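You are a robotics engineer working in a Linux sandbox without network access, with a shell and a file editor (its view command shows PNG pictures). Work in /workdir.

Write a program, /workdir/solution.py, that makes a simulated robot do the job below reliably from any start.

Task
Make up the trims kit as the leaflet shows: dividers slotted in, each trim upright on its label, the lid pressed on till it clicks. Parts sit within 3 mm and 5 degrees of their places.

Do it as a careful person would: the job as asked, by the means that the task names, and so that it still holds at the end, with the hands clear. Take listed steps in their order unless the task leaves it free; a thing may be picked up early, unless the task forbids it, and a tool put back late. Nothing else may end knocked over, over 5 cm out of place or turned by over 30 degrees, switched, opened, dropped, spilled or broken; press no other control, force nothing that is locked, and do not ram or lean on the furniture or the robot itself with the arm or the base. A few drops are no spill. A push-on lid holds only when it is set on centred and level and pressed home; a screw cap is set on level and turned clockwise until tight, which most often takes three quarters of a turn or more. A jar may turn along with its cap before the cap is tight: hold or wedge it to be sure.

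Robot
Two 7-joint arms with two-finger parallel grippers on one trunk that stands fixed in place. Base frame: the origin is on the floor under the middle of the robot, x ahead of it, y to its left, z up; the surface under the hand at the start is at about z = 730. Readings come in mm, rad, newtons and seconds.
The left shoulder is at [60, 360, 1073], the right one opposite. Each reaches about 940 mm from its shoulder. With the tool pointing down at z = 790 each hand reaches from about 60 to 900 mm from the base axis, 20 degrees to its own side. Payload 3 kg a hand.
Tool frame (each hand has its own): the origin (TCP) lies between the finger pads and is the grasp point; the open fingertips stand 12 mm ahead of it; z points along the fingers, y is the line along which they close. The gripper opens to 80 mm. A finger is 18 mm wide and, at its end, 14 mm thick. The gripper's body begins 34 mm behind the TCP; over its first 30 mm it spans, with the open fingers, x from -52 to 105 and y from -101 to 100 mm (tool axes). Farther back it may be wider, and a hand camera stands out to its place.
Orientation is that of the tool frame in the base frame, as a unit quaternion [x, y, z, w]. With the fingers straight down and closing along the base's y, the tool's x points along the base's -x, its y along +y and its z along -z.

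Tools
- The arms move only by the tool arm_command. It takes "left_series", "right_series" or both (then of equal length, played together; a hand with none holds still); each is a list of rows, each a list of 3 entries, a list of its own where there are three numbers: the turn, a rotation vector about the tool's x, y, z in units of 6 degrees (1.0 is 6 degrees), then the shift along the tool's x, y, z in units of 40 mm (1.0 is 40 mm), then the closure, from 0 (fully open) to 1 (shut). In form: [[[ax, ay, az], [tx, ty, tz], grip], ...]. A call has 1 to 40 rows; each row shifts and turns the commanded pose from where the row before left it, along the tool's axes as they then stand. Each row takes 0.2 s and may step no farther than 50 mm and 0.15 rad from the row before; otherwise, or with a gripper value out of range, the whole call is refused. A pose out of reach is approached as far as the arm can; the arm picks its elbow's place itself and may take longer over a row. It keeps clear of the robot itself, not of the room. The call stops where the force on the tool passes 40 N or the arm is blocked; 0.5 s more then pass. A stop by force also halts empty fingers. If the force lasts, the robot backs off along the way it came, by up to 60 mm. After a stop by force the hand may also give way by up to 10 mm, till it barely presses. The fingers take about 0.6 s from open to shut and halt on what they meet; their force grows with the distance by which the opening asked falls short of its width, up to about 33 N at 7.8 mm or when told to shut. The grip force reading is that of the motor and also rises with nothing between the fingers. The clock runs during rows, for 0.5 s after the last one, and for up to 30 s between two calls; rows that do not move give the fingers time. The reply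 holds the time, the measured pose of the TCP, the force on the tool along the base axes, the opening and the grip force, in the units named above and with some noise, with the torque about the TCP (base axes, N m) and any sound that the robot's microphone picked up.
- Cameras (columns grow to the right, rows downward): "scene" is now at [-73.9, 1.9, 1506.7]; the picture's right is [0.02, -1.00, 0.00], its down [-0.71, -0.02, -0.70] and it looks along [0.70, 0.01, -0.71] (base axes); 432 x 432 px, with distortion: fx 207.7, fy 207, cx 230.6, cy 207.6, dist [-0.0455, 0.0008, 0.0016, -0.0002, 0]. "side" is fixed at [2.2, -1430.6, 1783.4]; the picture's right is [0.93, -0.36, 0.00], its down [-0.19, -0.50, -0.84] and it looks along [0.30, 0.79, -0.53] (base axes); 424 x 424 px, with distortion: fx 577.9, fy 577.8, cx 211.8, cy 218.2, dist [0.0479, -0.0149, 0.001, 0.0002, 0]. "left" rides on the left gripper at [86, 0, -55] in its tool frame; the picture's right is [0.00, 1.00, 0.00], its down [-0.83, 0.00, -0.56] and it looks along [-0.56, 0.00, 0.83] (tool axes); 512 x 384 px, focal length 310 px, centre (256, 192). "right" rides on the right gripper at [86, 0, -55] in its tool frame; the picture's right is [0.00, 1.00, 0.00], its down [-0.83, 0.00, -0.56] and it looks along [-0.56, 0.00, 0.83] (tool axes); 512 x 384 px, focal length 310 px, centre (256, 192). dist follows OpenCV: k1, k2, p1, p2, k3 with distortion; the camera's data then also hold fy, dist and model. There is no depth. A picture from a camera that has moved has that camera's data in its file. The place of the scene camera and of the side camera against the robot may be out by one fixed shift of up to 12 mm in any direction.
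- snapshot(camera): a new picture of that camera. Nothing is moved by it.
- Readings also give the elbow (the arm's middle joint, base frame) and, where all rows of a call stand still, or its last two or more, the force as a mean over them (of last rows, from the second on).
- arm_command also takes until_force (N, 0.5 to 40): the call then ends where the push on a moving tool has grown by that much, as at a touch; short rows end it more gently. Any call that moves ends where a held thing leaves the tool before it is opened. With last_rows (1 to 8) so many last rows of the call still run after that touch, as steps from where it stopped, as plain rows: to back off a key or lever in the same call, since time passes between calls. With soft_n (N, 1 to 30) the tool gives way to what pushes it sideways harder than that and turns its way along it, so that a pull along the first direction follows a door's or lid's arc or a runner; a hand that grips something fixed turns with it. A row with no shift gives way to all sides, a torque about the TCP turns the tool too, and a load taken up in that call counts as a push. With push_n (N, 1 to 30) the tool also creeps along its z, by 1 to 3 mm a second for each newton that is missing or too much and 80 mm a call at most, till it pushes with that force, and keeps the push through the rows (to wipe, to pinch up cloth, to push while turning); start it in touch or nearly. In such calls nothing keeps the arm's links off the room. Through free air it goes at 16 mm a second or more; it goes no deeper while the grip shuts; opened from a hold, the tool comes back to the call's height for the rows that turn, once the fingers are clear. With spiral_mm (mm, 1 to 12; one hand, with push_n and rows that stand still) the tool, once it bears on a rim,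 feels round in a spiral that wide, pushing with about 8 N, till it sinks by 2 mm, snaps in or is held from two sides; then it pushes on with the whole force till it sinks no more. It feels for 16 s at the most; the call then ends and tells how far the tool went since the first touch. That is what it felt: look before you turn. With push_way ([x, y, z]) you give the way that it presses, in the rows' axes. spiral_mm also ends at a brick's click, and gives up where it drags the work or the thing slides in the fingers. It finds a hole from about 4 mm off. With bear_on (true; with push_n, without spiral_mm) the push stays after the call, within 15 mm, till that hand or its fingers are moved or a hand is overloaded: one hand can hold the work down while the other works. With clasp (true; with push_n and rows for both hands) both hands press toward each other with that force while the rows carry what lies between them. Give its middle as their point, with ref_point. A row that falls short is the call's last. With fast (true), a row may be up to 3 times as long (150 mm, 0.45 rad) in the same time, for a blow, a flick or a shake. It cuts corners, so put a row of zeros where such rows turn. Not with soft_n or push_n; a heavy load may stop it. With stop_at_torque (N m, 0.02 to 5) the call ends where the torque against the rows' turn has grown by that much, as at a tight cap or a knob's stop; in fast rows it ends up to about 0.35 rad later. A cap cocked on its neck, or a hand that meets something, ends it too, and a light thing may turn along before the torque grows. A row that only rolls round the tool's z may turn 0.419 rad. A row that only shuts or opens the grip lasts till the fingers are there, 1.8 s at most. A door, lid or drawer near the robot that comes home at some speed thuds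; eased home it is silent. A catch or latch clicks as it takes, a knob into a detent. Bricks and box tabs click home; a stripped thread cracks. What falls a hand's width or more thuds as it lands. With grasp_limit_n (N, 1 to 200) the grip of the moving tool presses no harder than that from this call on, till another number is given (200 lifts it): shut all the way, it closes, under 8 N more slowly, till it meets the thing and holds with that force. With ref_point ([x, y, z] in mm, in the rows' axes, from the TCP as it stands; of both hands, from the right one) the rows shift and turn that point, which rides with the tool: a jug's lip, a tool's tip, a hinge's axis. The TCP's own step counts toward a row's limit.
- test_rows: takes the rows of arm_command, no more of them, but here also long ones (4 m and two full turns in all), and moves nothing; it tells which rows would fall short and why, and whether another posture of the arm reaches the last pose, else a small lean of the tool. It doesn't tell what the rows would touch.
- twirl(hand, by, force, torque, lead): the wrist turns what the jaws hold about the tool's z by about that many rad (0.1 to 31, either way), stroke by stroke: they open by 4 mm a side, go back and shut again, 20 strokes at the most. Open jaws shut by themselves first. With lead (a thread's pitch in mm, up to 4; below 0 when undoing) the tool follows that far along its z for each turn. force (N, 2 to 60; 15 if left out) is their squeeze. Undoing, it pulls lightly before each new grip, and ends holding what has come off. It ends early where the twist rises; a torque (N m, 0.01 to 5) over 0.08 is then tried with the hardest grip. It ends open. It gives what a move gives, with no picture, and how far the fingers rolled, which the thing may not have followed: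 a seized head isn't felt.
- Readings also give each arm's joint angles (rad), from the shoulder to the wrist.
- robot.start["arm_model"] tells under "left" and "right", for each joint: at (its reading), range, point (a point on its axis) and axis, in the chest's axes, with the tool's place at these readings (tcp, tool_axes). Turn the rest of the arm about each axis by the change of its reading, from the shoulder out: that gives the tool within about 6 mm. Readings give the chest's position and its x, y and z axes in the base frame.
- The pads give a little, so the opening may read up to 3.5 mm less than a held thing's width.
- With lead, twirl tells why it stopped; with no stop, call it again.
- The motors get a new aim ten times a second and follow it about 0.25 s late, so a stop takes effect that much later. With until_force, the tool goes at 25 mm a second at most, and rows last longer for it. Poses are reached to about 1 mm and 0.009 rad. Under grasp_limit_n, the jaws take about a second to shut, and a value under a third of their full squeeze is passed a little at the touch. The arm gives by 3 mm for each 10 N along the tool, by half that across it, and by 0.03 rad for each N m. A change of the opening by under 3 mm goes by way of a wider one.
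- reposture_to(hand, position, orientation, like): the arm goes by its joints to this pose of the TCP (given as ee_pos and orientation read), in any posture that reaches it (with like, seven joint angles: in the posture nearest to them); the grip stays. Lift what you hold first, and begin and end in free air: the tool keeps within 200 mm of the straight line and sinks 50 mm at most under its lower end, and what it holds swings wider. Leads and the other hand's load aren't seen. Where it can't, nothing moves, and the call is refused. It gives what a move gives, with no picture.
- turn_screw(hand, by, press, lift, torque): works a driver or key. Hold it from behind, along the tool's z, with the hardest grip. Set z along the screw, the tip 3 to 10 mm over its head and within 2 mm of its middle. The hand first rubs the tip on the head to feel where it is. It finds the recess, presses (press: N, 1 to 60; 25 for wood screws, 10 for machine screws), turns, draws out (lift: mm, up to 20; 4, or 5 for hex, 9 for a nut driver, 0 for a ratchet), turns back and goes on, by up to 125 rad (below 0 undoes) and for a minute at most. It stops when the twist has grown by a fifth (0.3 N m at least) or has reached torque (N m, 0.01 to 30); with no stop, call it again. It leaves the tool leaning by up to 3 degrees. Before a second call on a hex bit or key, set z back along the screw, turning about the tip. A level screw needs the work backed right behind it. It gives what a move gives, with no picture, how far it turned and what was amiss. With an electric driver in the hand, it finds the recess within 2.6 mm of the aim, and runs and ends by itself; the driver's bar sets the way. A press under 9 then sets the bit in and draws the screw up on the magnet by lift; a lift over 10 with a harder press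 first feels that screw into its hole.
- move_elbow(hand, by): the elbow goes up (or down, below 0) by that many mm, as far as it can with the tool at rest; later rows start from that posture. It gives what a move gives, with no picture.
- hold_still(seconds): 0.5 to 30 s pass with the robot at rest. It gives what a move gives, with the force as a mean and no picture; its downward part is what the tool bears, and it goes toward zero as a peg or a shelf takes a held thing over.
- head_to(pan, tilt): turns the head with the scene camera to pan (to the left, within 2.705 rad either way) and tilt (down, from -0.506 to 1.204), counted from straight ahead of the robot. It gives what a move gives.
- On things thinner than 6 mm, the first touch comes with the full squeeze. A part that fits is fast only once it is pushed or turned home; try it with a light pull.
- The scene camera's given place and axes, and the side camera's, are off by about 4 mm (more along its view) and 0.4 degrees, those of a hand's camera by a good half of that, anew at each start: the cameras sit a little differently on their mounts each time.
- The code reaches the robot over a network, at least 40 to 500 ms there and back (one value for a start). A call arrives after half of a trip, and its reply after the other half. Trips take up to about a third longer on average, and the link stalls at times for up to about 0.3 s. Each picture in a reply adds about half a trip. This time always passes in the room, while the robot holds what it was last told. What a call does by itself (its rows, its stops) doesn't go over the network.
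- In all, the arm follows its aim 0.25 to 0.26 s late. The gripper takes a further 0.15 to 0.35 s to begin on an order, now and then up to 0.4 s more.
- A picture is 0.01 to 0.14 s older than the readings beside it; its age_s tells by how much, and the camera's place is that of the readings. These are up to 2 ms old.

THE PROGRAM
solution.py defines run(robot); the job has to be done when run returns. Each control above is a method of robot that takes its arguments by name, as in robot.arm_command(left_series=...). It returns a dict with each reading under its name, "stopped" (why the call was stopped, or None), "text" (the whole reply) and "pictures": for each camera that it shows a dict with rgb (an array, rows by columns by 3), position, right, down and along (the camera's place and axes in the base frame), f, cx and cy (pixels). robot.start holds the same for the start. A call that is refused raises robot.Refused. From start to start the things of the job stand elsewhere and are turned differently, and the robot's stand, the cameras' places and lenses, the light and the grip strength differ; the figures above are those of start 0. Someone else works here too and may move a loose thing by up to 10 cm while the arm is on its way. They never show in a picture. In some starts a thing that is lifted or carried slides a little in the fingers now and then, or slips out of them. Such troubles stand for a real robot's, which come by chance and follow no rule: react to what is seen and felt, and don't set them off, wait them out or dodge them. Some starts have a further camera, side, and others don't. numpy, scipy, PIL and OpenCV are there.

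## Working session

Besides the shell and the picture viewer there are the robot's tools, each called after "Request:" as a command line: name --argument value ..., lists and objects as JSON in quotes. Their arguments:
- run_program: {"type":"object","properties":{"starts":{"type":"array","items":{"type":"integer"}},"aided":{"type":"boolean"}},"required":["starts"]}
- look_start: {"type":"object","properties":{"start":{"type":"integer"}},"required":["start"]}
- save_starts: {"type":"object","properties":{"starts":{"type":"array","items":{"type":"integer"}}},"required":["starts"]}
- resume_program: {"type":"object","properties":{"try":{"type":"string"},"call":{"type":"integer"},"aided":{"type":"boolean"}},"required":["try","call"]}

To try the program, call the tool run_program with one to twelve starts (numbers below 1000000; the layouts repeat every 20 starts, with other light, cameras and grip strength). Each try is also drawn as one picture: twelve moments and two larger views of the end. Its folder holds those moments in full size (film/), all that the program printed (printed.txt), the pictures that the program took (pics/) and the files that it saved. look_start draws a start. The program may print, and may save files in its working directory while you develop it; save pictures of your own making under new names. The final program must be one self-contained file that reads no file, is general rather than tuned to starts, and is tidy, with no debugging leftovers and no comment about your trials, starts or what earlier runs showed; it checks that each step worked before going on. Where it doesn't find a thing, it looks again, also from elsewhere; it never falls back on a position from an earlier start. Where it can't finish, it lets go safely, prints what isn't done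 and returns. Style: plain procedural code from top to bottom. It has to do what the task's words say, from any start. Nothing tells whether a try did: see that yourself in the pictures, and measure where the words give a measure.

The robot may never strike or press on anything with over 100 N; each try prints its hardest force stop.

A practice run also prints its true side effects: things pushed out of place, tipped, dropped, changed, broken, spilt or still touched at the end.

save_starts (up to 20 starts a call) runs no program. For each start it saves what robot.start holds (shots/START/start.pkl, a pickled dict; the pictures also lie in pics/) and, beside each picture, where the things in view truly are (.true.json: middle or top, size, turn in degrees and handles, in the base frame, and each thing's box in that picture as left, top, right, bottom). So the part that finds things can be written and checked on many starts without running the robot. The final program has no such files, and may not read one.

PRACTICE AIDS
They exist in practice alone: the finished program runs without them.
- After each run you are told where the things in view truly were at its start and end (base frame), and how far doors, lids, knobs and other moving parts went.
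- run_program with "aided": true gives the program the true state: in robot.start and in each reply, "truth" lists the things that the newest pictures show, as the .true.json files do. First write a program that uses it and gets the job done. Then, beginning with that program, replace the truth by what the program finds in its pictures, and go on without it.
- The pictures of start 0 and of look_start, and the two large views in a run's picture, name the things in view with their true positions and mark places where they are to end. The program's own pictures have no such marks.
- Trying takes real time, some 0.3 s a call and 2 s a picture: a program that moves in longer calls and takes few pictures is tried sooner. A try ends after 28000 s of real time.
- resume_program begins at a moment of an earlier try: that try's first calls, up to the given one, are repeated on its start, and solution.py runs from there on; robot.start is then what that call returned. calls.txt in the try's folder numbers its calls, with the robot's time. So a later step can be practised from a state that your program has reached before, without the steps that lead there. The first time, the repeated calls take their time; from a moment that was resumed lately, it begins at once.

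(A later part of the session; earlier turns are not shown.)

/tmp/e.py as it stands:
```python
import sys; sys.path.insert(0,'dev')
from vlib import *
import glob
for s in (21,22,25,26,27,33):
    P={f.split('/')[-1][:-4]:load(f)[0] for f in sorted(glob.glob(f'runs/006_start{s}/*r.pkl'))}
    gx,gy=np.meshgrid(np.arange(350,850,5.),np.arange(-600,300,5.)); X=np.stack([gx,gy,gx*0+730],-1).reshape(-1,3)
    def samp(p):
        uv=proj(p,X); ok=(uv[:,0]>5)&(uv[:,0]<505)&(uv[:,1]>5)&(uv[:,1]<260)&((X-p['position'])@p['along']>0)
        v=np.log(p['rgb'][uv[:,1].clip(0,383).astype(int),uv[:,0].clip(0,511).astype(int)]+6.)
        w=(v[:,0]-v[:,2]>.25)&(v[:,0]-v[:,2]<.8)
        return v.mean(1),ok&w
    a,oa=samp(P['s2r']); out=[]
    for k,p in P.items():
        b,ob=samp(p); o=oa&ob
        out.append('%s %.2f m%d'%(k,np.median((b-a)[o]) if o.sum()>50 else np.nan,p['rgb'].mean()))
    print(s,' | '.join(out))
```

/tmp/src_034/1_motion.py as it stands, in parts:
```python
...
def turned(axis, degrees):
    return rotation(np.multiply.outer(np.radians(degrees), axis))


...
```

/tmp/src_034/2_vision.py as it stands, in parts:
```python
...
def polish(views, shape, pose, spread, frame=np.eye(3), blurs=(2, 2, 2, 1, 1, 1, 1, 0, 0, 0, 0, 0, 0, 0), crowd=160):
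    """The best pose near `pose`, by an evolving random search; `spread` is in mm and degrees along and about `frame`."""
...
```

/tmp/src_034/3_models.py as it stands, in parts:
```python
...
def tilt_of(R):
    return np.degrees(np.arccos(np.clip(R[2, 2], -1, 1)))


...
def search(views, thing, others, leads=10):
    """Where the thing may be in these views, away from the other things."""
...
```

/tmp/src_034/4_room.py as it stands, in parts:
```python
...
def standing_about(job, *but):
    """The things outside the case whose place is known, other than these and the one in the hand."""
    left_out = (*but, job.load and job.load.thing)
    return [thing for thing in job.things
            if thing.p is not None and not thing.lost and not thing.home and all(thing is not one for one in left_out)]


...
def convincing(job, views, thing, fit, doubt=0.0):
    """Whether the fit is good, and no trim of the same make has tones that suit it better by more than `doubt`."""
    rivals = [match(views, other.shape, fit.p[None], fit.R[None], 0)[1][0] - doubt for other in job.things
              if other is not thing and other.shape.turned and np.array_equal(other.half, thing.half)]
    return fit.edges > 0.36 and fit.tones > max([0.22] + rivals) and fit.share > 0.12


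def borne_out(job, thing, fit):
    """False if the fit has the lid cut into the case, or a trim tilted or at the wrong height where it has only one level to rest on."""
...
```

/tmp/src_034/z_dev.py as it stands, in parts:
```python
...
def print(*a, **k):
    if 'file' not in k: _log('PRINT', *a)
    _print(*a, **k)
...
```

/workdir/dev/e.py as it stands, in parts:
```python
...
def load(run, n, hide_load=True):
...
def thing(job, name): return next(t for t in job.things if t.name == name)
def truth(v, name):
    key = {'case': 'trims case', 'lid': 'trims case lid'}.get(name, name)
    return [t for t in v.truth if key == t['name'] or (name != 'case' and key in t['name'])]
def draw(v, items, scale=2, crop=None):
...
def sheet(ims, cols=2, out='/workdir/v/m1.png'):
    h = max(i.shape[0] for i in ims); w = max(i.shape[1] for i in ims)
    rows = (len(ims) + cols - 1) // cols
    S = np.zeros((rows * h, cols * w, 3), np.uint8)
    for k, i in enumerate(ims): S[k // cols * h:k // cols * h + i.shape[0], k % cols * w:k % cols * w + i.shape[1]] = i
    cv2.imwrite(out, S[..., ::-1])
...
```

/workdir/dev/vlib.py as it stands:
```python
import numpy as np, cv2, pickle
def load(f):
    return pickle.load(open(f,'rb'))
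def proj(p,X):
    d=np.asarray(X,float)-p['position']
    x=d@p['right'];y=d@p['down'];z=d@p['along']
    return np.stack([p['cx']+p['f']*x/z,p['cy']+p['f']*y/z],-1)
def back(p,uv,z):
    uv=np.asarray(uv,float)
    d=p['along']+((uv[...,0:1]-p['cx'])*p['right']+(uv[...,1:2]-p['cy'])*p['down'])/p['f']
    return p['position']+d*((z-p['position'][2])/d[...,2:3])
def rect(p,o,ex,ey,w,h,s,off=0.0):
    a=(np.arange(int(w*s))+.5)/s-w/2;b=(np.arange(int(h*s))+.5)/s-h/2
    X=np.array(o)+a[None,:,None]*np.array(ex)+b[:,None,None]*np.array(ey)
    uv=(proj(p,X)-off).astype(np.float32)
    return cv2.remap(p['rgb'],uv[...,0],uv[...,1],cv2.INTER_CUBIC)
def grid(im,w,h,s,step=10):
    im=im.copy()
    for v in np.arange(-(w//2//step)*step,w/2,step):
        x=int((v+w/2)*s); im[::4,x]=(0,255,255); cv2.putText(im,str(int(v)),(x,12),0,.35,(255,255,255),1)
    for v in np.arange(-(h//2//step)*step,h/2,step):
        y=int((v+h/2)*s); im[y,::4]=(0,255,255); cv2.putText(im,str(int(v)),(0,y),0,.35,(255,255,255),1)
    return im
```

```bash
cd /workdir && grep -n "press stud\|PRINT\|SLIDE\|plan .* None\|elastic" runs/036_start72/log.txt | cut -c1-200 | head -90
```

```text
17:   73  see press stud tin [1, 2] True [863.  208.3 752. ] tilt 0 yaw -142.2 ['e0.76 t0.92 s2.56', 'e0.78 t0.92 s2.55'] ERR [0.  0.3 0. ] tilt 0 yaw 128.0
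18:   73  see elastic roll [1, 2] True [840.2  -4.3 745. ] tilt 0 yaw 178.4 ['e0.97 t0.61 s2.09', 'e1.01 t0.62 s2.09'] ERR [ 0.2 -0.3  0. ] tilt 0 yaw -83.0
112:  530  PLACE_TRIM press stud tin cpu 89 wall 757
114:  541   see press stud tin [43] True [863.  208.3 752. ] tilt 0 yaw -142.2 ['e0.79 t0.84 s0.83', 'e0.79 t0.84 s0.83'] ERR [-0.   0.3  0. ] tilt 0 yaw 128.0
116:  555   held press stud tin  33.4 [ 0.8 -0.   6.4] pitch 19.7
118:  558  PRINT the press stud tin slipped out of the fingers; trying again
119:  558  PLACE_TRIM press stud tin cpu 90 wall 787
121:  567   off press stud tin [44] None ERR [-116.2 -318.4   -5. ] tilt 89 yaw 166.0
122:  567   FIND_AGAIN  press stud tin cpu 91 wall 796
123:  576    see press stud tin [45] True [995.3 101.4 743.2] tilt 41 yaw -87.6 ['e0.81 t0.37 s0.58', 'e0.73 t0.39 s0.80'] ERR [ 121.3 -141.6  -11.8] tilt 89 yaw 166.0
124:  576   plan 576 None
125:  576   FIND_AGAIN  press stud tin cpu 92 wall 804
126:  580    see press stud tin [46] True [1032.9   62.   751.7] tilt 54 yaw 101.3 ['e0.42 t0.78 s0.79'] ERR [ 158.9 -181.    -3.3] tilt 89 yaw 166.0
127:  580   plan 300 None
128:  580  PRINT no hand can get at the press stud tin; trying again
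129:  580  PLACE_TRIM press stud tin cpu 92 wall 809
131:  590   off press stud tin [47] None ERR [-115.9 -318.2   -5. ] tilt 89 yaw 166.0
132:  590   FIND_AGAIN  press stud tin cpu 93 wall 818
133:  600    see press stud tin [48] True [1014.   103.6  748.5] tilt 43 yaw -95.8 ['e0.62 t0.41 s0.82'] ERR [ 140.  -139.4   -6.5] tilt 89 yaw 166.0
134:  600   plan 564 None
135:  600   FIND_AGAIN  press stud tin cpu 93 wall 827
136:  604    see press stud tin [49] True [1034.8   63.2  750.9] tilt 55 yaw 127.4 ['e0.44 t0.78 s0.79'] ERR [ 160.8 -179.8   -4.1] tilt 89 yaw 166.0
137:  604   plan 324 None
138:  604  PRINT no hand can get at the press stud tin; trying again
139:  604  PLACE_TRIM press stud tin cpu 94 wall 831
141:  614   off press stud tin [50] None ERR [-116.1 -318.2   -5. ] tilt 89 yaw 166.0
142:  614   FIND_AGAIN  press stud tin cpu 94 wall 840
144:  624    see press stud tin [51] True [892.1  47.5 761.2] tilt 27 yaw -60.8 ['e0.42 t0.78 s0.79', 'e0.24 t0.74 s0.83 x'] ERR [  18.1 -195.5    6.2] tilt 89 yaw 166.0
145:  624   plan 1080 None
146:  624   FIND_AGAIN  press stud tin cpu 95 wall 848
147:  628    see press stud tin [52] True [ 695.6 -329.7  745.5] tilt 21 yaw -121.4 ['e0.68 t0.43 s0.84', 'e0.21 t0.38 s0.85 x'] ERR [-178.4 -572.7   -9.5] tilt 89 yaw 166.0
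148:  628   plan 1476 None
149:  628   SLIDE_CASE press stud tin cpu 97 wall 854
154:  650  PRINT no hand can get at the press stud tin; trying again
155:  650  PLACE_TRIM press stud tin cpu 99 wall 882
157:  660   off press stud tin [55] None ERR [-126.6 -280.7   -5. ] tilt 89 yaw 166.0
158:  660   FIND_AGAIN  press stud tin cpu 99 wall 891
159:  664    see press stud tin [56] True [1017.4 -338.5  747. ] tilt 55 yaw -130.3 ['e0.44 t0.82 s0.70', 'e0.29 t0.46 s0.68 x'] ERR [ 143.4 -581.5   -8. ] tilt 89 yaw 166.0
160:  664   plan 324 None
161:  664   FIND_AGAIN  press stud tin cpu 100 wall 897
162:  669    see press stud tin [57] True [1029.7 -341.7  756.1] tilt 50 yaw -154.0 ['e0.39 t0.75 s0.79'] ERR [ 155.7 -584.7    1.1] tilt 89 yaw 166.0
163:  669   plan 540 None
164:  669  PRINT no hand can get at the press stud tin; trying again
165:  669  PLACE_TRIM press stud tin cpu 100 wall 902
167:  674   off press stud tin [58] None ERR [-126.6 -280.7   -5. ] tilt 89 yaw 166.0
168:  674   FIND_AGAIN  press stud tin cpu 101 wall 908
169:  678    see press stud tin [59] True [1036.3 -340.4  754.5] tilt 47 yaw -173.3 ['e0.42 t0.74 s0.79', 'e0.16 t0.65 s0.83 x'] ERR [ 162.3 -583.4   -0.5] tilt 89 yaw 166.0
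170:  678   plan 540 None
171:  678   FIND_AGAIN  press stud tin cpu 102 wall 914
172:  681    see press stud tin [60] True [1029.7 -343.1  757.8] tilt 106 yaw 77.0 ['e0.70 t0.39 s0.84', 'e0.38 t0.57 s0.85'] ERR [ 155.7 -586.1    2.8] tilt 89 yaw 166.0
173:  681   plan 172 None
174:  681  PRINT no hand can get at the press stud tin; trying again
206:  816  PLACE_TRIM elastic roll cpu 116 wall 1061
207:  816   plan 2496 None
208:  816   FIND_AGAIN  elastic roll cpu 117 wall 1061
209:  820    see elastic roll [70] True [839.7  -3.4 745. ] tilt 0 yaw 10.7 ['e1.06 t0.62 s0.69', 'e0.83 t0.62 s0.68'] ERR [-0.3  0.6  0. ] tilt 0 yaw -83.0
210:  820   plan 2496 None
211:  820   SLIDE_CASE elastic roll cpu 117 wall 1067
216:  840  PRINT no hand can get at the elastic roll; trying again
217:  840  PLACE_TRIM elastic roll cpu 119 wall 1100
219:  843   off elastic roll [73] None ERR [-166.1 -212.4    6. ] tilt 0 yaw -83.0
220:  843   FIND_AGAIN  elastic roll cpu 119 wall 1105
221:  847    see elastic roll [74] True [840.7  -3.7 745. ] tilt 0 yaw -104.6 ['e1.06 t0.59 s0.69', 'e0.88 t0.60 s0.68'] ERR [0.7 0.3 0. ] tilt 0 yaw -83.0
223:  856   see elastic roll [75] True [839.7  -4.  745. ] tilt 0 yaw -104.7 ['e0.78 t0.69 s0.58', 'e0.83 t0.68 s0.58'] ERR [-0.3  0.   0. ] tilt 0 yaw -83.0
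225:  869   held elastic roll  32.8 [-1.9  0.   7. ] pitch -30.2
232:  886  PLACE_TRIM elastic roll cpu 122 wall 1154
234:  895   see elastic roll [78] True [490.3 -90.6 745. ] tilt 0 yaw -179.9 ['e1.15 t0.51 s0.68', 'e1.18 t0.51 s0.68'] ERR [0.3 0.4 0. ] tilt 0 yaw -112.0
236:  910   held elastic roll  32.7 [ 0.9  0.  20.9] pitch 0.2
241:  931   off elastic roll [80] [ 0.3 -0.8  0. ] ERR [-0.2 -0.1  0. ] tilt 0 yaw -161.0
242:  931  PLACE_TRIM press stud tin cpu 127 wall 1215
244:  935   off press stud tin [81] None ERR [-166.9 -279.3   -5. ] tilt 89 yaw 166.0
245:  935   FIND_AGAIN  press stud tin cpu 127 wall 1219
246:  940    see press stud tin [82] True [1039.5 -338.2  746.8] tilt 106 yaw 88.3 ['e0.73 t0.38 s0.84', 'e0.37 t0.56 s0.85'] ERR [ 165.5 -581.2   -8.2] tilt 89 yaw 166.0
247:  940   plan 172 None
248:  940   FIND_AGAIN  press stud tin cpu 128 wall 1225
249:  943    see press stud tin [83] True [1033.8 -341.9  756.1] tilt 47 yaw -135.2 ['e0.43 t0.71 s0.79', 'e0.19 t0.67 s0.83 x'] ERR [ 159.8 -584.9    1.1] tilt 89 yaw 166.0
250:  943   plan 540 None
251:  943  PRINT no hand can get at the press stud tin; trying again
252:  943  PLACE_TRIM press stud tin cpu 128 wall 1228
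254:  948   off press stud tin [84] None ERR [-167.1 -279.7   -5. ] tilt 89 yaw 166.0
255:  948   FIND_AGAIN  press stud tin cpu 129 wall 1233
256:  953    see press stud tin [85] True [1039.  -340.   752.4] tilt 47 yaw -137.9 ['e0.43 t0.70 s0.78', 'e0.18 t0.69 s0.83 x'] ERR [ 165.  -583.    -2.6] tilt 89 yaw 166.0
257:  953   plan 540 None
258:  953   FIND_AGAIN  press stud tin cpu 129 wall 1238
259:  956    see press stud tin [86] True [1018.1 -338.1  744.2] tilt 106 yaw 94.1 ['e0.66 t0.38 s0.84', 'e0.70 t0.31 s0.84'] ERR [ 144.1 -581.1  -10.8] tilt 89 yaw 166.0
260:  956   plan 172 None
261:  956  PRINT no hand can get at the press stud tin; trying again
262:  956  PLACE_TRIM press stud tin cpu 130 wall 1242
264:  961   off press stud tin [87] None ERR [-166.9 -279.3   -5. ] tilt 89 yaw 166.0
265:  961   FIND_AGAIN  press stud tin cpu 130 wall 1247
```

```bash
cd /workdir && sed -n 1,20p runs/036_start72/log.txt | cut -c1-200; sed -n 112,128p runs/036_start72/log.txt | cut -c1-200; python3 dev/e.py 036_start72 43 45 46 52
```

```text
   28  see case [1, 2] True [ 714.2 -161.2  756. ] tilt 0 yaw 79.2 ['e0.58 t0.52 s2.77', 'e0.18 t0.21 s2.85 x'] ERR [ 0.2 -4.2  0. ] tilt 0 yaw 79.0
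   28  see leaflet [1, 2] True [ 996.1 -139.2  844. ] tilt 28 yaw 0.0 ['e0.74 t0.36 s1.77', 'e0.45 t0.30 s1.57'] ERR [ 13.1   0.8 -19. ] tilt 0 yaw -90.0
   40  JOINTS left [0.567, 1.031, 0.178, 1.033, -0.035, 0.993, 0.953] short [-4.6  1.1  1. ]
   73  mount {'left': [-1.27, -0.48, 1.75, 0.1, 0.13, 0.17], 'right': [-2.26, 1.94, 2.56, -0.27, -0.06, -0.16]} [ 714.4 -157.2  756. ]
   73  see leaflet [1, 2] True [ 996.6 -139.7  844. ] tilt 28 yaw 0.1 ['e0.93 t0.37 s1.80'] ERR [ 13.6   0.3 -19. ] tilt 0 yaw -90.0
   73  see lid [1, 2] True [ 800.6 -454.9  752. ] tilt 0 yaw 90.1 ['e0.68 t0.79 s1.52', 'e0.68 t0.79 s1.52'] ERR [-0.4  0.1  0. ] tilt 0 yaw -90.0
   73  see board [1, 2] True [732.8 175.3 734. ] tilt 0 yaw -0.1 ['e1.01 t0.89 s3.63', 'e0.43 t0.59 s2.08'] ERR [-0.2  0.3  0. ] tilt 0 yaw -90.0
   73  see board [1, 2] True [ 732.6 -454.8  734. ] tilt 0 yaw -0.0 ['e0.85 t0.63 s2.37', 'e0.28 t0.68 s2.17 x'] ERR [-0.4  0.2 -6. ] tilt 0 yaw -90.0
   73  see red spool [1, 2] True [519.5  82.1 749. ] tilt 0 yaw -178.3 ['e0.95 t0.58 s2.59', 'e0.96 t0.58 s2.59'] ERR [0.5 0.1 0. ] tilt 0 yaw -18.0
   73  see size label roll [1, 2] True [459.   53.2 745. ] tilt 0 yaw -91.1 ['e0.95 t0.74 s2.13', 'e0.95 t0.74 s2.13'] ERR [0.  0.2 0. ] tilt 0 yaw -141.0
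   73  see orange button pot [1, 2] True [569.6 356.5 748. ] tilt 0 yaw -95.0 ['e0.77 t0.66 s2.33', 'e0.77 t0.67 s2.32'] ERR [-0.4  0.5  0. ] tilt 0 yaw 4.0
   73  see blue spool [1, 2] True [705. 122. 757.] tilt 0 yaw 7.1 ['e0.90 t0.68 s2.00', 'e0.95 t0.68 s1.99'] ERR [0. 0. 0.] tilt 0 yaw -46.0
   73  see needle tube [1, 2] True [593.7 -44.9 749.5] tilt 0 yaw -39.1 ['e0.79 t0.54 s1.85', 'e0.79 t0.54 s1.85'] ERR [-0.3  0.1  0.5] tilt 0 yaw -177.0
   73  see pink spool [1, 2] True [628.2 209.5 757. ] tilt 0 yaw -75.5 ['e0.94 t0.72 s2.11', 'e0.95 t0.72 s2.11'] ERR [0.2 0.5 0. ] tilt 0 yaw -90.0
   73  see purple button pot [1, 2] True [702.9 277.2 756. ] tilt 0 yaw 103.9 ['e0.75 t0.66 s4.32', 'e0.76 t0.67 s4.30'] ERR [-0.1  0.2  0. ] tilt 0 yaw -90.0
   73  see white spool [1, 2] True [468.4 193.8 749. ] tilt 0 yaw -167.0 ['e0.96 t0.69 s2.31', 'e0.99 t0.70 s2.30'] ERR [ 0.4 -0.2  0. ] tilt 0 yaw 76.0
   73  see press stud tin [1, 2] True [863.  208.3 752. ] tilt 0 yaw -142.2 ['e0.76 t0.92 s2.56', 'e0.78 t0.92 s2.55'] ERR [0.  0.3 0. ] tilt 0 yaw 128.0
   73  see elastic roll [1, 2] True [840.2  -4.3 745. ] tilt 0 yaw 178.4 ['e0.97 t0.61 s2.09', 'e1.01 t0.62 s2.09'] ERR [ 0.2 -0.3  0. ] tilt 0 yaw -83.0
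   73  SLOT_DIVIDER long divider cpu 46 wall 212
   73   plan 4 ('right', array([ 607.6, -454.8,  773. ]), 'lean 0 gap 11 cost 7', '', '', '')
  530  PLACE_TRIM press stud tin cpu 89 wall 757
  535   plan 2496 ('left', array([861.8, 209. , 758.8]), 'lean 20 gap 52 cost 119', '', '', '')
  541   see press stud tin [43] True [863.  208.3 752. ] tilt 0 yaw -142.2 ['e0.79 t0.84 s0.83', 'e0.79 t0.84 s0.83'] ERR [-0.   0.3  0. ] tilt 0 yaw 128.0
  541   plan 2496 ('left', array([861.8, 209. , 758.8]), 'lean 20 gap 52 cost 119', '', '', '')
  555   held press stud tin  33.4 [ 0.8 -0.   6.4] pitch 19.7
  555   SET_DOWN   cpu 90 wall 782
  558  PRINT the press stud tin slipped out of the fingers; trying again
  558  PLACE_TRIM press stud tin cpu 90 wall 787
  567   see case [44] True [ 707.9 -159.5  756. ] tilt 0 yaw 79.5 ['e0.83 t0.52 s0.41'] ERR [-0.1 -0.5  0. ] tilt 0 yaw 80.0
  567   off press stud tin [44] None ERR [-116.2 -318.4   -5. ] tilt 89 yaw 166.0
  567   FIND_AGAIN  press stud tin cpu 91 wall 796
  576    see press stud tin [45] True [995.3 101.4 743.2] tilt 41 yaw -87.6 ['e0.81 t0.37 s0.58', 'e0.73 t0.39 s0.80'] ERR [ 121.3 -141.6  -11.8] tilt 89 yaw 166.0
  576   plan 576 None
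  576   FIND_AGAIN  press stud tin cpu 92 wall 804
  580    see press stud tin [46] True [1032.9   62.   751.7] tilt 54 yaw 101.3 ['e0.42 t0.78 s0.79'] ERR [ 158.9 -181.    -3.3] tilt 89 yaw 166.0
  580   plan 300 None
  580  PRINT no hand can get at the press stud tin; trying again
```

View /workdir/v/m1.png

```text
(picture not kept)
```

```bash
cd /workdir && sed -n 95,106p runs/036_start76/log.txt | cut -c1-200; sed -n 172,200p runs/036_start76/log.txt | cut -c1-200
```

```text
  352  PLACE_TRIM red spool cpu 72 wall 586
  352   plan 2496 ('left', array([662.7, 236.2, 776.9]), 'lean 0 gap 46 cost 0', 'direct', '', '')
  360   see red spool [38] True [663.1 236.  757. ] tilt 0 yaw -115.1 ['e0.82 t0.62 s0.64', 'e0.82 t0.62 s0.64'] ERR [ 0.1 -0.   0. ] tilt 0 yaw 111.0
  360   plan 2496 ('left', array([663.1, 236. , 776.9]), 'lean 0 gap 46 cost 0', 'direct', '', '')
  372   held red spool  26.9 [ 0.1  0.  19.9] pitch 0.1
  376   inhand 39 [ 0.1  0.  19.9] pitch 0.1 SEEN [ 0.1  0.2 -1. ] 0.4 m1.26  gap 26.9 TRUE [-0.1 -0.2  0. ] tilt 0
  376   see case [39] True [482.8 -11.2 756. ] tilt 0 yaw 159.9 ['e0.59 t0.47 s0.40'] ERR [0.8 0.8 0. ] tilt 0 yaw 160.0
  386   let go [500.4 -52.2 775.5] gap 26.9 -> 32.3 [0.5, -0.6, 0.2]
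  390   see case [40] True [483.  -10.9 756. ] tilt 0 yaw 160.0 ['e0.63 t0.49 s0.46'] ERR [0.  0.1 0. ] tilt 0 yaw 160.0
  390   off red spool [40] [0.8 0.8 0. ] ERR [-0.  -0.3  0. ] tilt 0 yaw 111.0
  390  PLACE_TRIM white spool cpu 80 wall 643
  390   plan 2496 ('left', array([427.8, 496.1, 768.9]), 'lean 0 gap 46 cost 0', 'direct', '', '')
  623   see case [60] True [482.7 -11.6 756. ] tilt 0 yaw 159.8 ['e0.58 t0.44 s0.33'] ERR [-0.3  0.4  0. ] tilt 0 yaw 160.0
  632   let go [580.5 -11.7 776.9] gap 33.1 -> 36.4 [0.2, 0.6, -0.8]
  636   see case [61] True [482.7 -11.6 756. ] tilt 0 yaw 159.9 ['e0.55 t0.43 s0.41'] ERR [-0.3 -0.6  0. ] tilt 0 yaw 160.0
  636   off elastic roll [61] [1.  0.5 0. ] ERR [0.4 0.1 0. ] tilt 0 yaw -67.0
  636  CHECK_TRIMS case cpu 111 wall 968
  644   see case [62] True [482.6 -11.8 756. ] tilt 0 yaw 159.8 ['e0.80 t0.52 s0.78'] ERR [-0.4 -0.8  0. ] tilt 0 yaw 160.0
  644   off needle tube [62] [-1.3  0.7  0. ] ERR [-0.4 -0.2  0.5] tilt 0 yaw -150.0
  644   off blue spool [62] [ 0.3 -1.   0. ] ERR [-0.4  0.   0. ] tilt 0 yaw -21.0
  644   off red spool [62] [1.2 1.2 0. ] ERR [-0.2  0.1  0. ] tilt 0 yaw 111.0
  644   off white spool [62] [0.6 0.7 0. ] ERR [-0.5 -0.5  0. ] tilt 0 yaw -115.0
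  644   off press stud tin [62] [0.8 0.2 0. ] ERR [-0.1 -0.3  0. ] tilt 0 yaw 119.0
  644   off orange button pot [62] [ 0.6 -0.3  0. ] ERR [-0.8  0.2  0. ] tilt 0 yaw 164.0
  644   off size label roll [62] [ 0.8 -0.9  0. ] ERR [-0.3 -0.5  0. ] tilt 0 yaw -77.0
  644   off elastic roll [62] [0.8 0.7 0. ] ERR [ 0.1 -0.   0. ] tilt 0 yaw -67.0
  644  PRESS_LID_ON lid cpu 112 wall 976
  644   plan 390 ('right', array([ 750.6, -304.9,  763.5]), 'lean 0 gap 32 cost 0', '', '', '')
  651   see lid [63] True [ 750.9 -305.   752. ] tilt 0 yaw -90.0 ['e0.65 t0.80 s0.39', 'e0.65 t0.80 s0.40'] ERR [-0.1  0.   0. ] tilt 0 yaw -90.0
  651   plan 390 ('right', array([ 750.9, -305. ,  763.5]), 'lean 0 gap 32 cost 0', '', '', '')
  666   held lid  15.9 [ 0.4 -0.  11.7] pitch -0.0
  671   inhand 64 TRUE [ 0.1 -0.8 -0.1] tilt 0
  671   see case [64] True [482.8 -11.5 756. ] tilt 0 yaw 159.8 ['e0.68 t0.35 s0.39'] ERR [-0.2 -0.5  0. ] tilt 0 yaw 160.0
  674   stop right [482.1, -11.0, 801.9] [0.9, -0.1, 0.5] gap 15.9
  677   REPLY ['heard: snap']
  677   stop right [482.3, -11.6, 797.9] [-1.0, -2.2, -1.8] gap 15.9
  680   let go [482.3 -11.6 797.9] gap 15.9 -> 40.0 [-1.0, -2.2, -1.8]
  690  REPOSTURE right [-0.461, -0.312, 0.044, 2.697, 0.023, 0.752, -0.438] None
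  692  RESULT BAD [(3.0, 0, 'red spool'), (1.6, 0, 'press stud tin'), (1.6, 0, 'elastic roll')] tilt 0
  692  PRINT The kit is made up and the lid has clicked on.
```

```bash
cd /workdir && ls runs/036_start76/pics | tail -5; ls runs/036_start76/film | tail -3; cat > dev/d7.py <<'EOF'
import json, glob
for s in range(20):
    T = {}
    for f in glob.glob(f'/workdir/shots/{s}/pics/*.true.json') + glob.glob(f'/workdir/shots/{s}/*.true.json'):
        d = json.load(open(f))
        for t in (d if isinstance(d, list) else d.get('things', d)):
            T[(t['name'], tuple(t['centre']))] = t
    odd = [t for t in T.values() if t['tilt'] > 5]
    print(s, [(t['name'], t['centre'], t['tilt'], t['yaw']) for t in odd], 'boards', [t['centre'][:2] for t in T.values() if 'board' in t['name']])
EOF
ls shots | head -30 | tr '\n' ' '; ls shots/1 shots/1/pics; python3 dev/d7.py
```

```text
437_right.png
448_right.json
448_right.png
459_scene.json
459_scene.png
09_482s.png
10_595s.png
11_692s.png
0 1 10 11 12 13 14 15 16 17 18 19 2 3 4 5 6 7 8 9 shots/1:
pics
start.pkl

shots/1/pics:
000_left.json
000_left.png
000_left.true.json
000_right.json
000_right.png
000_right.true.json
000_scene.json
000_scene.png
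000_scene.true.json
000_side.json
000_side.png
000_side.true.json
0 [] boards [[683.0, -305.0]]
1 [('small red spool', [900.0, 219.0, 744.0], 90, 96.0)] boards [[733.0, -355.0]]
2 [('needle tube', [557.0, 31.0, 741.0], 88, -91.0)] boards [[733.0, 125.0]]
3 [] boards []
4 [] boards [[683.0, -505.0]]
5 [('orange button pot', [661.0, -24.0, 752.0], 19, -26.0)] boards []
6 [('elastic roll', [526.0, 285.0, 750.0], 19, -20.0), ('orange button pot', [733.0, 375.0, 752.0], 19, 86.0)] boards []
7 [('small white spool', [564.0, 47.0, 744.0], 90, 7.0)] boards []
8 [] boards []
9 [] boards []
10 [] boards []
11 [] boards []
12 [] boards []
13 [('small white spool', [724.0, 147.0, 744.0], 90, -14.0)] boards []
14 [] boards [[737.0, -296.0]]
15 [] boards [[683.0, -355.0]]
16 [('size label roll', [835.0, 275.0, 751.0], 28, -107.0)] boards [[683.0, 325.0]]
17 [] boards [[673.0, 250.0]]
18 [] boards [[733.0, -255.0]]
19 [('small red spool', [809.0, -2.0, 744.0], 90, 10.0)] boards []
```

```bash
cd /workdir && python3 - <<'EOF'
import json
for s in (1,7,13,19):
    d=json.load(open(f'shots/{s}/pics/000_scene.true.json'))
    for t in (d if isinstance(d,list) else d['things']):
        if t['tilt']>5: print(s,t)
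EOF
for r in runs/*_start{1,21,41,61,7,27,47,67,13,33,53,73,19,39,59,2,22,42,62}; do [ -f $r/log.txt ] && { echo $r $(grep -h "see board" $r/log.txt | sed -E 's/.*True \[([^]]*)\].*/[\1]/' | head -2) $(grep -h "see .*tilt 90 yaw.*ERR.*tilt 90" $r/log.txt | head -1 | sed -E 's/\[.e0.*//') $(grep -h RESULT $r/log.txt | sed -E 's/.*tilt/tilt/'); }; done; cat runs/036_start76/pics/459_scene.json | head -c 1500
```

```text
1 {'name': 'small red spool', 'centre': [900.0, 219.0, 744.0], 'size': [28.0, 28.0, 38.0], 'yaw': 96.0, 'tilt': 90, 'foot_top_z': [726.0, 761.0], 'box': [186, 209, 192, 218]}
7 {'name': 'small white spool', 'centre': [564.0, 47.0, 744.0], 'size': [28.0, 28.0, 38.0], 'yaw': 7.0, 'tilt': 90, 'foot_top_z': [724.0, 763.0], 'box': [200, 195, 211, 203]}
13 {'name': 'small white spool', 'centre': [724.0, 147.0, 744.0], 'size': [28.0, 28.0, 38.0], 'yaw': -14.0, 'tilt': 90, 'foot_top_z': [726.0, 761.0], 'box': [201, 206, 211, 213]}
19 {'name': 'small red spool', 'centre': [809.0, -2.0, 744.0], 'size': [28.0, 28.0, 38.0], 'yaw': 10.0, 'tilt': 90, 'foot_top_z': [726.0, 761.0], 'box': [186, 143, 194, 151]}
runs/009_start1 [715.8 254.6 734. ] [ 733.1 -354.8 734. ] 64 see red spool [1, 2] True [900.9 218.1 744. ] tilt 90 yaw -175.0
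runs/010_start1 [715.8 254.6 734. ] [ 732.9 -355. 734. ]
runs/011_start1
runs/012_start1 [715.6 254.5 734. ] [ 732.9 -355.1 734. ] 62 see red spool [1, 2] True [900.1 218.1 744. ] tilt 90 yaw -174.5
runs/030_start1 [ 734.8 -353. 734. ] [717.2 252.2 734. ]
runs/032_start1 [715.5 254.5 734. ] [ 732.8 -355. 734. ] 60 see red spool [1, 2] True [899.4 218.5 744. ] tilt 90 yaw -173.8 tilt 90
runs/033_start1 [715.7 254.3 734. ] [ 732.5 -354.9 734. ] tilt 90
runs/026_start41 [715.5 254.5 734. ] [ 732.8 -354.9 734. ] 66 see red spool [1, 2] True [899.7 218.8 744. ] tilt 90 yaw -174.1 tilt 180
runs/029_start61 [715.5 254.8 734. ] [ 733.1 -355.2 734. ] 59 see red spool [1, 2] True [899.8 218.6 744. ] tilt 90 yaw -174.8 tilt 180
runs/011_start7
runs/012_start7 [683.3 225.1 734. ] [ 683.5 -405. 734. ] 72 see white spool [1, 2] True [564.3 46.9 744. ] tilt 90 yaw -82.2
runs/030_start7 [684.7 227.9 734. ] [ 683.7 -405.2 734. ]
runs/034_start7 [683.3 225.2 734. ] [ 683. -404.7 734. ] 71 see white spool [1, 2] True [564.3 46.8 744. ] tilt 90 yaw -82.6 tilt 90
runs/026_start47 [683.2 225.4 734. ] [ 683.3 -405.1 734. ] 74 see white spool [1, 2] True [564.5 47.1 744. ] tilt 90 yaw -82.4 tilt 180
runs/035_start67 [682.9 225.4 734. ] [ 683.5 -405.1 734. ] 59 see white spool [1, 2] True [564. 47.2 744. ] tilt 90 yaw -82.6 tilt 180
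runs/014_start13 [683. 324.7 734. ] [ 683.4 -305.2 734. ] 62 see white spool [1, 2] True [723.8 147. 744. ] tilt 90 yaw -104.1
runs/034_start13 [683.3 324.6 734. ] [ 683.3 -305. 734. ] 61 see white spool [1, 2] True [723.9 147.3 744. ] tilt 90 yaw -103.7 tilt 90
runs/022_start53 [683.3 324.9 734. ] [ 683.4 -305.2 734. ] 66 see white spool [1, 2] True [723.5 147.3 744. ] tilt 90 yaw -104.1
runs/036_start73 [682.9 325.2 734. ] [ 683.2 -304.7 734. ] 60 see white spool [1, 2] True [723.5 147.8 744. ] tilt 90 yaw -104.1 tilt 180
runs/022_start19 [733.1 175.5 734. ] [ 732.8 -454.5 734. ] 62 see red spool [1, 2] True [808.5 -1.6 744. ] tilt 90 yaw 99.5
runs/029_start59 [733.1 174.9 734. ] [ 732.7 -454.5 734. ] 74 see red spool [1, 2] True [808.2 -2.2 744. ] tilt 90 yaw -80.4 tilt 180
runs/011_start2
runs/012_start2 [733.2 124.8 734. ] [ 732.7 -505. 734. ]
runs/030_start2 [ 734.5 -505.8 734. ] [734.3 124.3 734. ]
runs/032_start2 [ 732.8 -504.9 734. ] [733.1 124.5 734. ] tilt 90
runs/033_start2 [ 732.9 -505.4 734. ] [732.8 124.8 734. ] tilt 88
runs/034_start2 [ 732.7 -505. 734. ] [732.7 124.8 734. ] tilt 88
runs/026_start42 [ 733.6 -505. 734. ] [733. 125. 734.]
runs/029_start62 [ 733.3 -504.9 734. ] [732.9 125.1 734. ] tilt 0
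{"position": [-77.9, 7.4, 1501.3], "right": [0.0861, -0.9963, 0.0], "down": [-0.7536, -0.0651, -0.6541], "along": [0.6516, 0.0563, -0.7564], "f": 203.1, "cx": 230.6, "cy": 207.6, "fy": 202.5, "dist": [-0.0455, 0.0008, 0.0016, -0.0002, 0], "model": "radial", "age_s": 0.033}
```

```bash
cd /workdir && cat > dev/d8.py <<'EOF'
import sys; sys.path.insert(0,'/workdir/dev')
from e import *
ims=[]
for n in map(int, sys.argv[3:]):
    job, v = load(sys.argv[1], n)
    t = thing(job, sys.argv[2]); t.lost=True
    others = [o for o in standing_about(job, t) if o.name != 'board']
    fits = search([v], t, others)
    items=[]
    for f in sorted(fits, key=lambda f:-f.quality):
        ok = convincing(job, [v], t, f)
        print(n, f.p, 'tilt %.0f e%.2f t%.2f s%.2f' % (tilt_of(f.R), f.edges, f.tones, f.share), ok, borne_out(job,t,f))
        items.append((t.shape, f.p, f.R, (0,255,0) if ok else (255,0,0)))
    tr = truth(v, sys.argv[2])
    if tr:
        best = max((polish([v], t.shape, (np.array(tr[0]['centre']), turned(Z, y) @ turned(Y, tr[0]['tilt'])), (1,1,0,0,0,15)) for y in range(0,360,30)), key=lambda f:f.merit)
        print('  true', best.p, 'head %.0f e%.2f t%.2f s%.2f' % (np.degrees(np.arctan2(best.R[1,2],best.R[0,2])), best.edges, best.tones, best.share))
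        items.append((t.shape, best.p, best.R, (0,255,255)))
    ims.append(draw(v, items, 1.5))
sheet(ims)
EOF
python3 dev/d8.py 036_start72 "press stud tin" 45 46 51 52
```

```text
45 [993.6 103.9 745.5] tilt 41 e0.80 t0.39 s0.59 True False
45 [877.4 234.  742.5] tilt 35 e0.30 t0.83 s0.85 False True
  true [873.  242.8 755. ] head 78 e0.53 t0.04 s0.85
46 [1027.7   64.   755.8] tilt 54 e0.42 t0.77 s0.79 True False
  true [874.1 240.4 755. ] head -15 e0.36 t0.00 s0.10
51 [1023.    62.5  755.3] tilt 55 e0.43 t0.80 s0.78 True False
51 [891.6  48.  762.3] tilt 27 e0.43 t0.78 s0.79 True True
51 [894.7  42.2 752. ] tilt 0 e0.24 t0.74 s0.83 False True
51 [1034.4   58.2  747. ] tilt 90 e0.19 t0.50 s0.84 False True
51 [1023.   61.  755.] tilt 90 e0.19 t0.52 s0.84 False False
  true [874. 243. 755.] head -0 e0.00 t0.00 s0.00
52 [ 710.2 -342.5  741.2] tilt 21 e0.68 t0.45 s0.85 True True
52 [ 713.4 -320.7  751. ] tilt 21 e0.67 t0.44 s0.85 True True
52 [ 712.1 -331.4  744. ] tilt 0 e0.18 t0.41 s0.85 False True
52 [ 712.  -331.5  744. ] tilt 0 e0.18 t0.41 s0.85 False True
52 [ 714.7 -314.   752. ] tilt 0 e0.17 t0.41 s0.85 False True
52 [ 714.4 -314.5  752. ] tilt 0 e0.17 t0.40 s0.85 False True
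  true [875.7 239.  755. ] head -125 e0.12 t0.00 s0.09
```

View /workdir/v/m1.png

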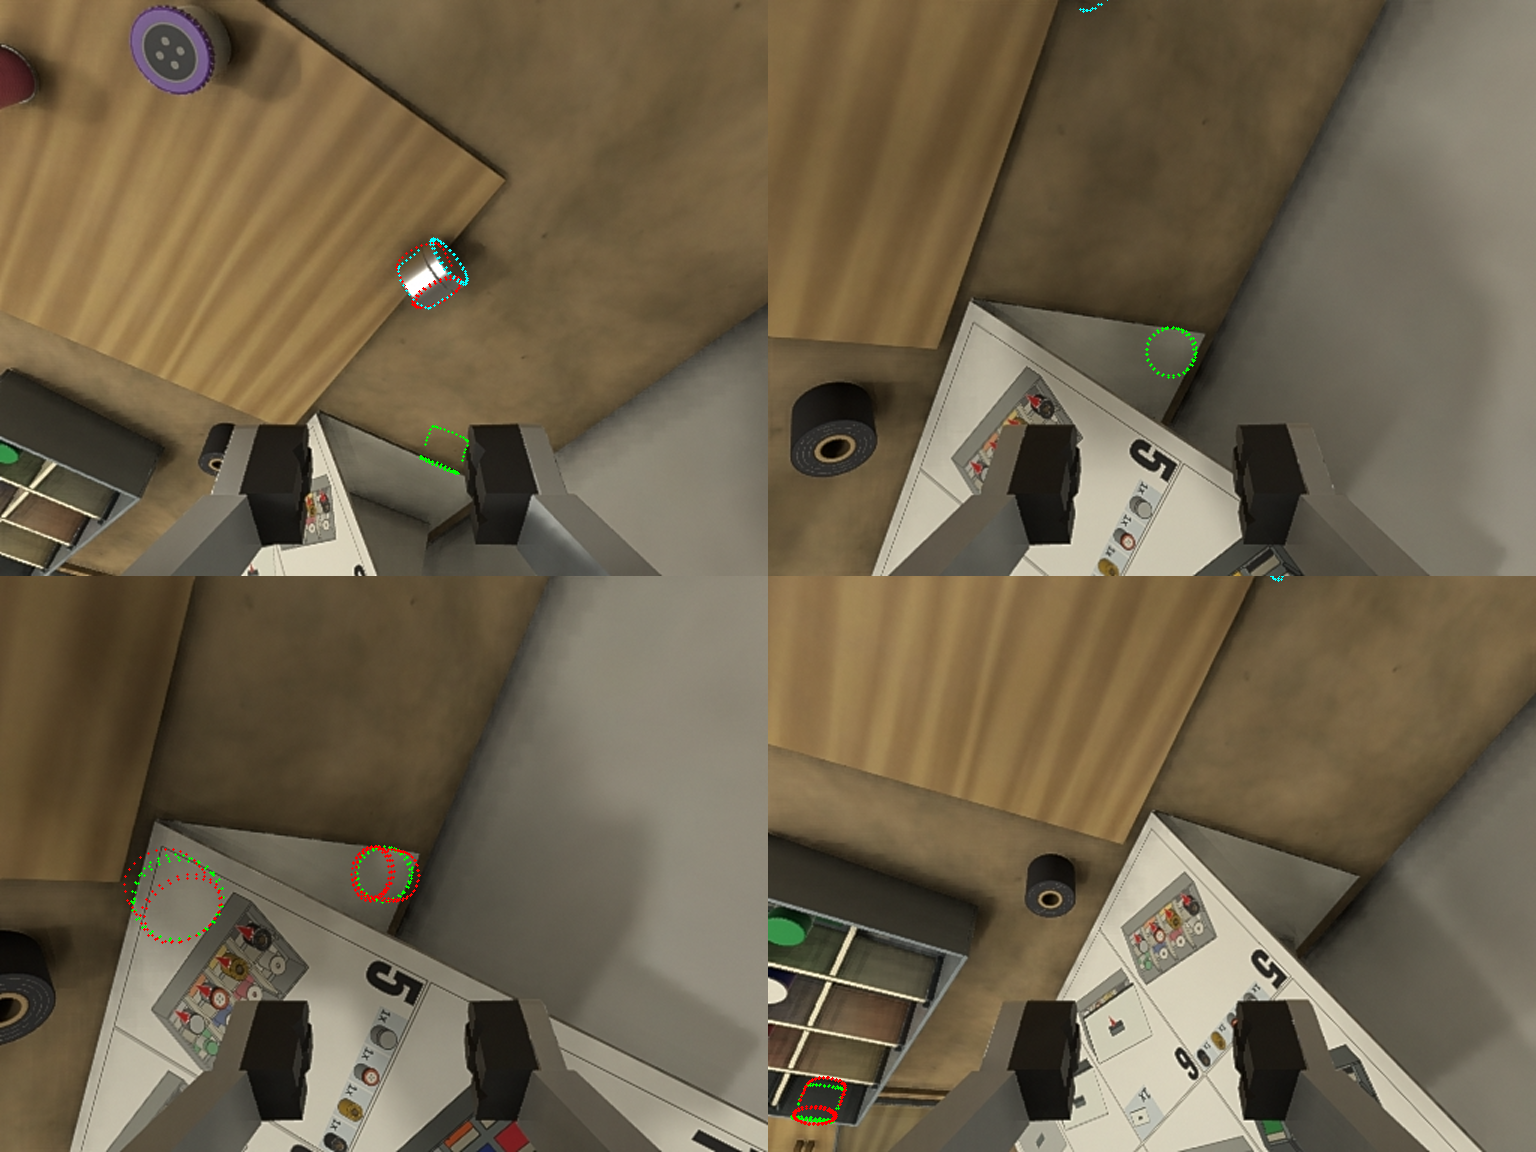

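```bash
cd /workdir && cat > dev/scan.py <<'EOF'
import pickle, glob, collections, numpy as np
C = collections.defaultdict(list)
for f in sorted(glob.glob('/workdir/runs/0[2-3]*/v*.pkl')):
    try: d = pickle.load(open(f,'rb'))
    except Exception: continue
    for t in d['truth'] or []:
        if any(k in t['name'] for k in ('spool','tube','pot','tin','roll')) and t['tilt']>45 and not (d['load'] and d['load'][1] in t['name']):
            C[(t['name'], f.split('/')[-2], 90 if t['tilt']<135 else 180)].append(int(f[-7:-4]))
for k in sorted(C): print(k, len(C[k]), C[k][:8])
EOF
python3 dev/scan.py; ls dev; du -sh runs; df -h /workdir | tail -1
```

```text
('elastic roll', '026_start45', 90) 86 [65, 66, 67, 68, 69, 70, 71, 72]
('needle tube', '026_start42', 90) 43 [1, 2, 3, 4, 5, 6, 7, 8]
('needle tube', '029_start62', 90) 29 [1, 2, 3, 4, 5, 6, 7, 8]
('needle tube', '030_start2', 90) 38 [1, 2, 3, 4, 5, 6, 7, 8]
('needle tube', '032_start2', 90) 39 [1, 2, 3, 4, 5, 6, 7, 8]
('needle tube', '033_start2', 90) 85 [1, 2, 3, 4, 5, 6, 7, 8]
('needle tube', '034_start2', 90) 70 [1, 2, 3, 4, 5, 6, 7, 8]
('press stud tin', '036_start72', 90) 55 [44, 45, 46, 47, 48, 49, 50, 51]
('small red spool', '022_start19', 90) 43 [1, 2, 3, 4, 5, 6, 7, 8]
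('small red spool', '026_start41', 90) 104 [1, 2, 3, 4, 5, 6, 7, 8]
('small red spool', '026_start41', 180) 110 [107, 108, 110, 111, 112, 113, 114, 115]
('small red spool', '029_start59', 90) 44 [1, 2, 3, 4, 5, 6, 7, 8]
('small red spool', '029_start59', 180) 27 [49, 50, 52, 53, 54, 55, 56, 57]
('small red spool', '029_start61', 90) 36 [1, 2, 3, 4, 5, 6, 7, 8]
('small red spool', '029_start61', 180) 25 [38, 39, 40, 42, 43, 44, 45, 46]
('small red spool', '030_start1', 90) 19 [1, 2, 3, 4, 5, 6, 7, 8]
('small red spool', '032_start1', 90) 64 [1, 2, 3, 4, 5, 6, 7, 8]
('small red spool', '033_start1', 90) 43 [1, 2, 3, 4, 5, 6, 7, 8]
('small white spool', '022_start53', 90) 36 [1, 2, 3, 4, 5, 6, 7, 8]
('small white spool', '022_start53', 180) 21 [41, 42, 44, 45, 46, 47, 48, 49]
('small white spool', '026_start47', 90) 48 [1, 2, 3, 4, 5, 6, 7, 8]
('small white spool', '026_start47', 180) 18 [51, 52, 54, 55, 56, 57, 58, 59]
('small white spool', '030_start7', 90) 17 [1, 2, 3, 4, 5, 6, 7, 8]
('small white spool', '034_start13', 90) 38 [1, 2, 3, 4, 5, 6, 7, 8]
('small white spool', '034_start7', 90) 92 [1, 2, 3, 4, 5, 6, 7, 8]
('small white spool', '035_start67', 90) 39 [1, 2, 3, 4, 5, 6, 7, 8]
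('small white spool', '035_start67', 180) 19 [42, 43, 45, 46, 47, 48, 49, 50]
('small white spool', '036_start73', 90) 37 [1, 2, 3, 4, 5, 6, 7, 8]
('small white spool', '036_start73', 180) 20 [40, 41, 43, 44, 45, 46, 47, 48]
a_motion.py
alias.py
b_vision.py
c_models.py
close.py
d.py
d1.py
d2.py
d3.py
d4.py
d5.py
d6.py
d7.py
d8.py
digest.py
dl.sh
e.py
emptycell.py
fallen.py
fallen2.py
harness.py
lidfit.py
mounts.pkl
offs.py
ortho.py
rack.py
regress.py
scan.py
slips.py
slips2.py
stats.py
stock.py
sub.py
track.py
vlib.py
x1.py
x2.py
x3.py
x4.py
x5.py
x6.py
x7.py
x8.py
x9.py
xlib.py
3.8G	runs
/dev/vda        252G  5.2G   76G   7% /
```

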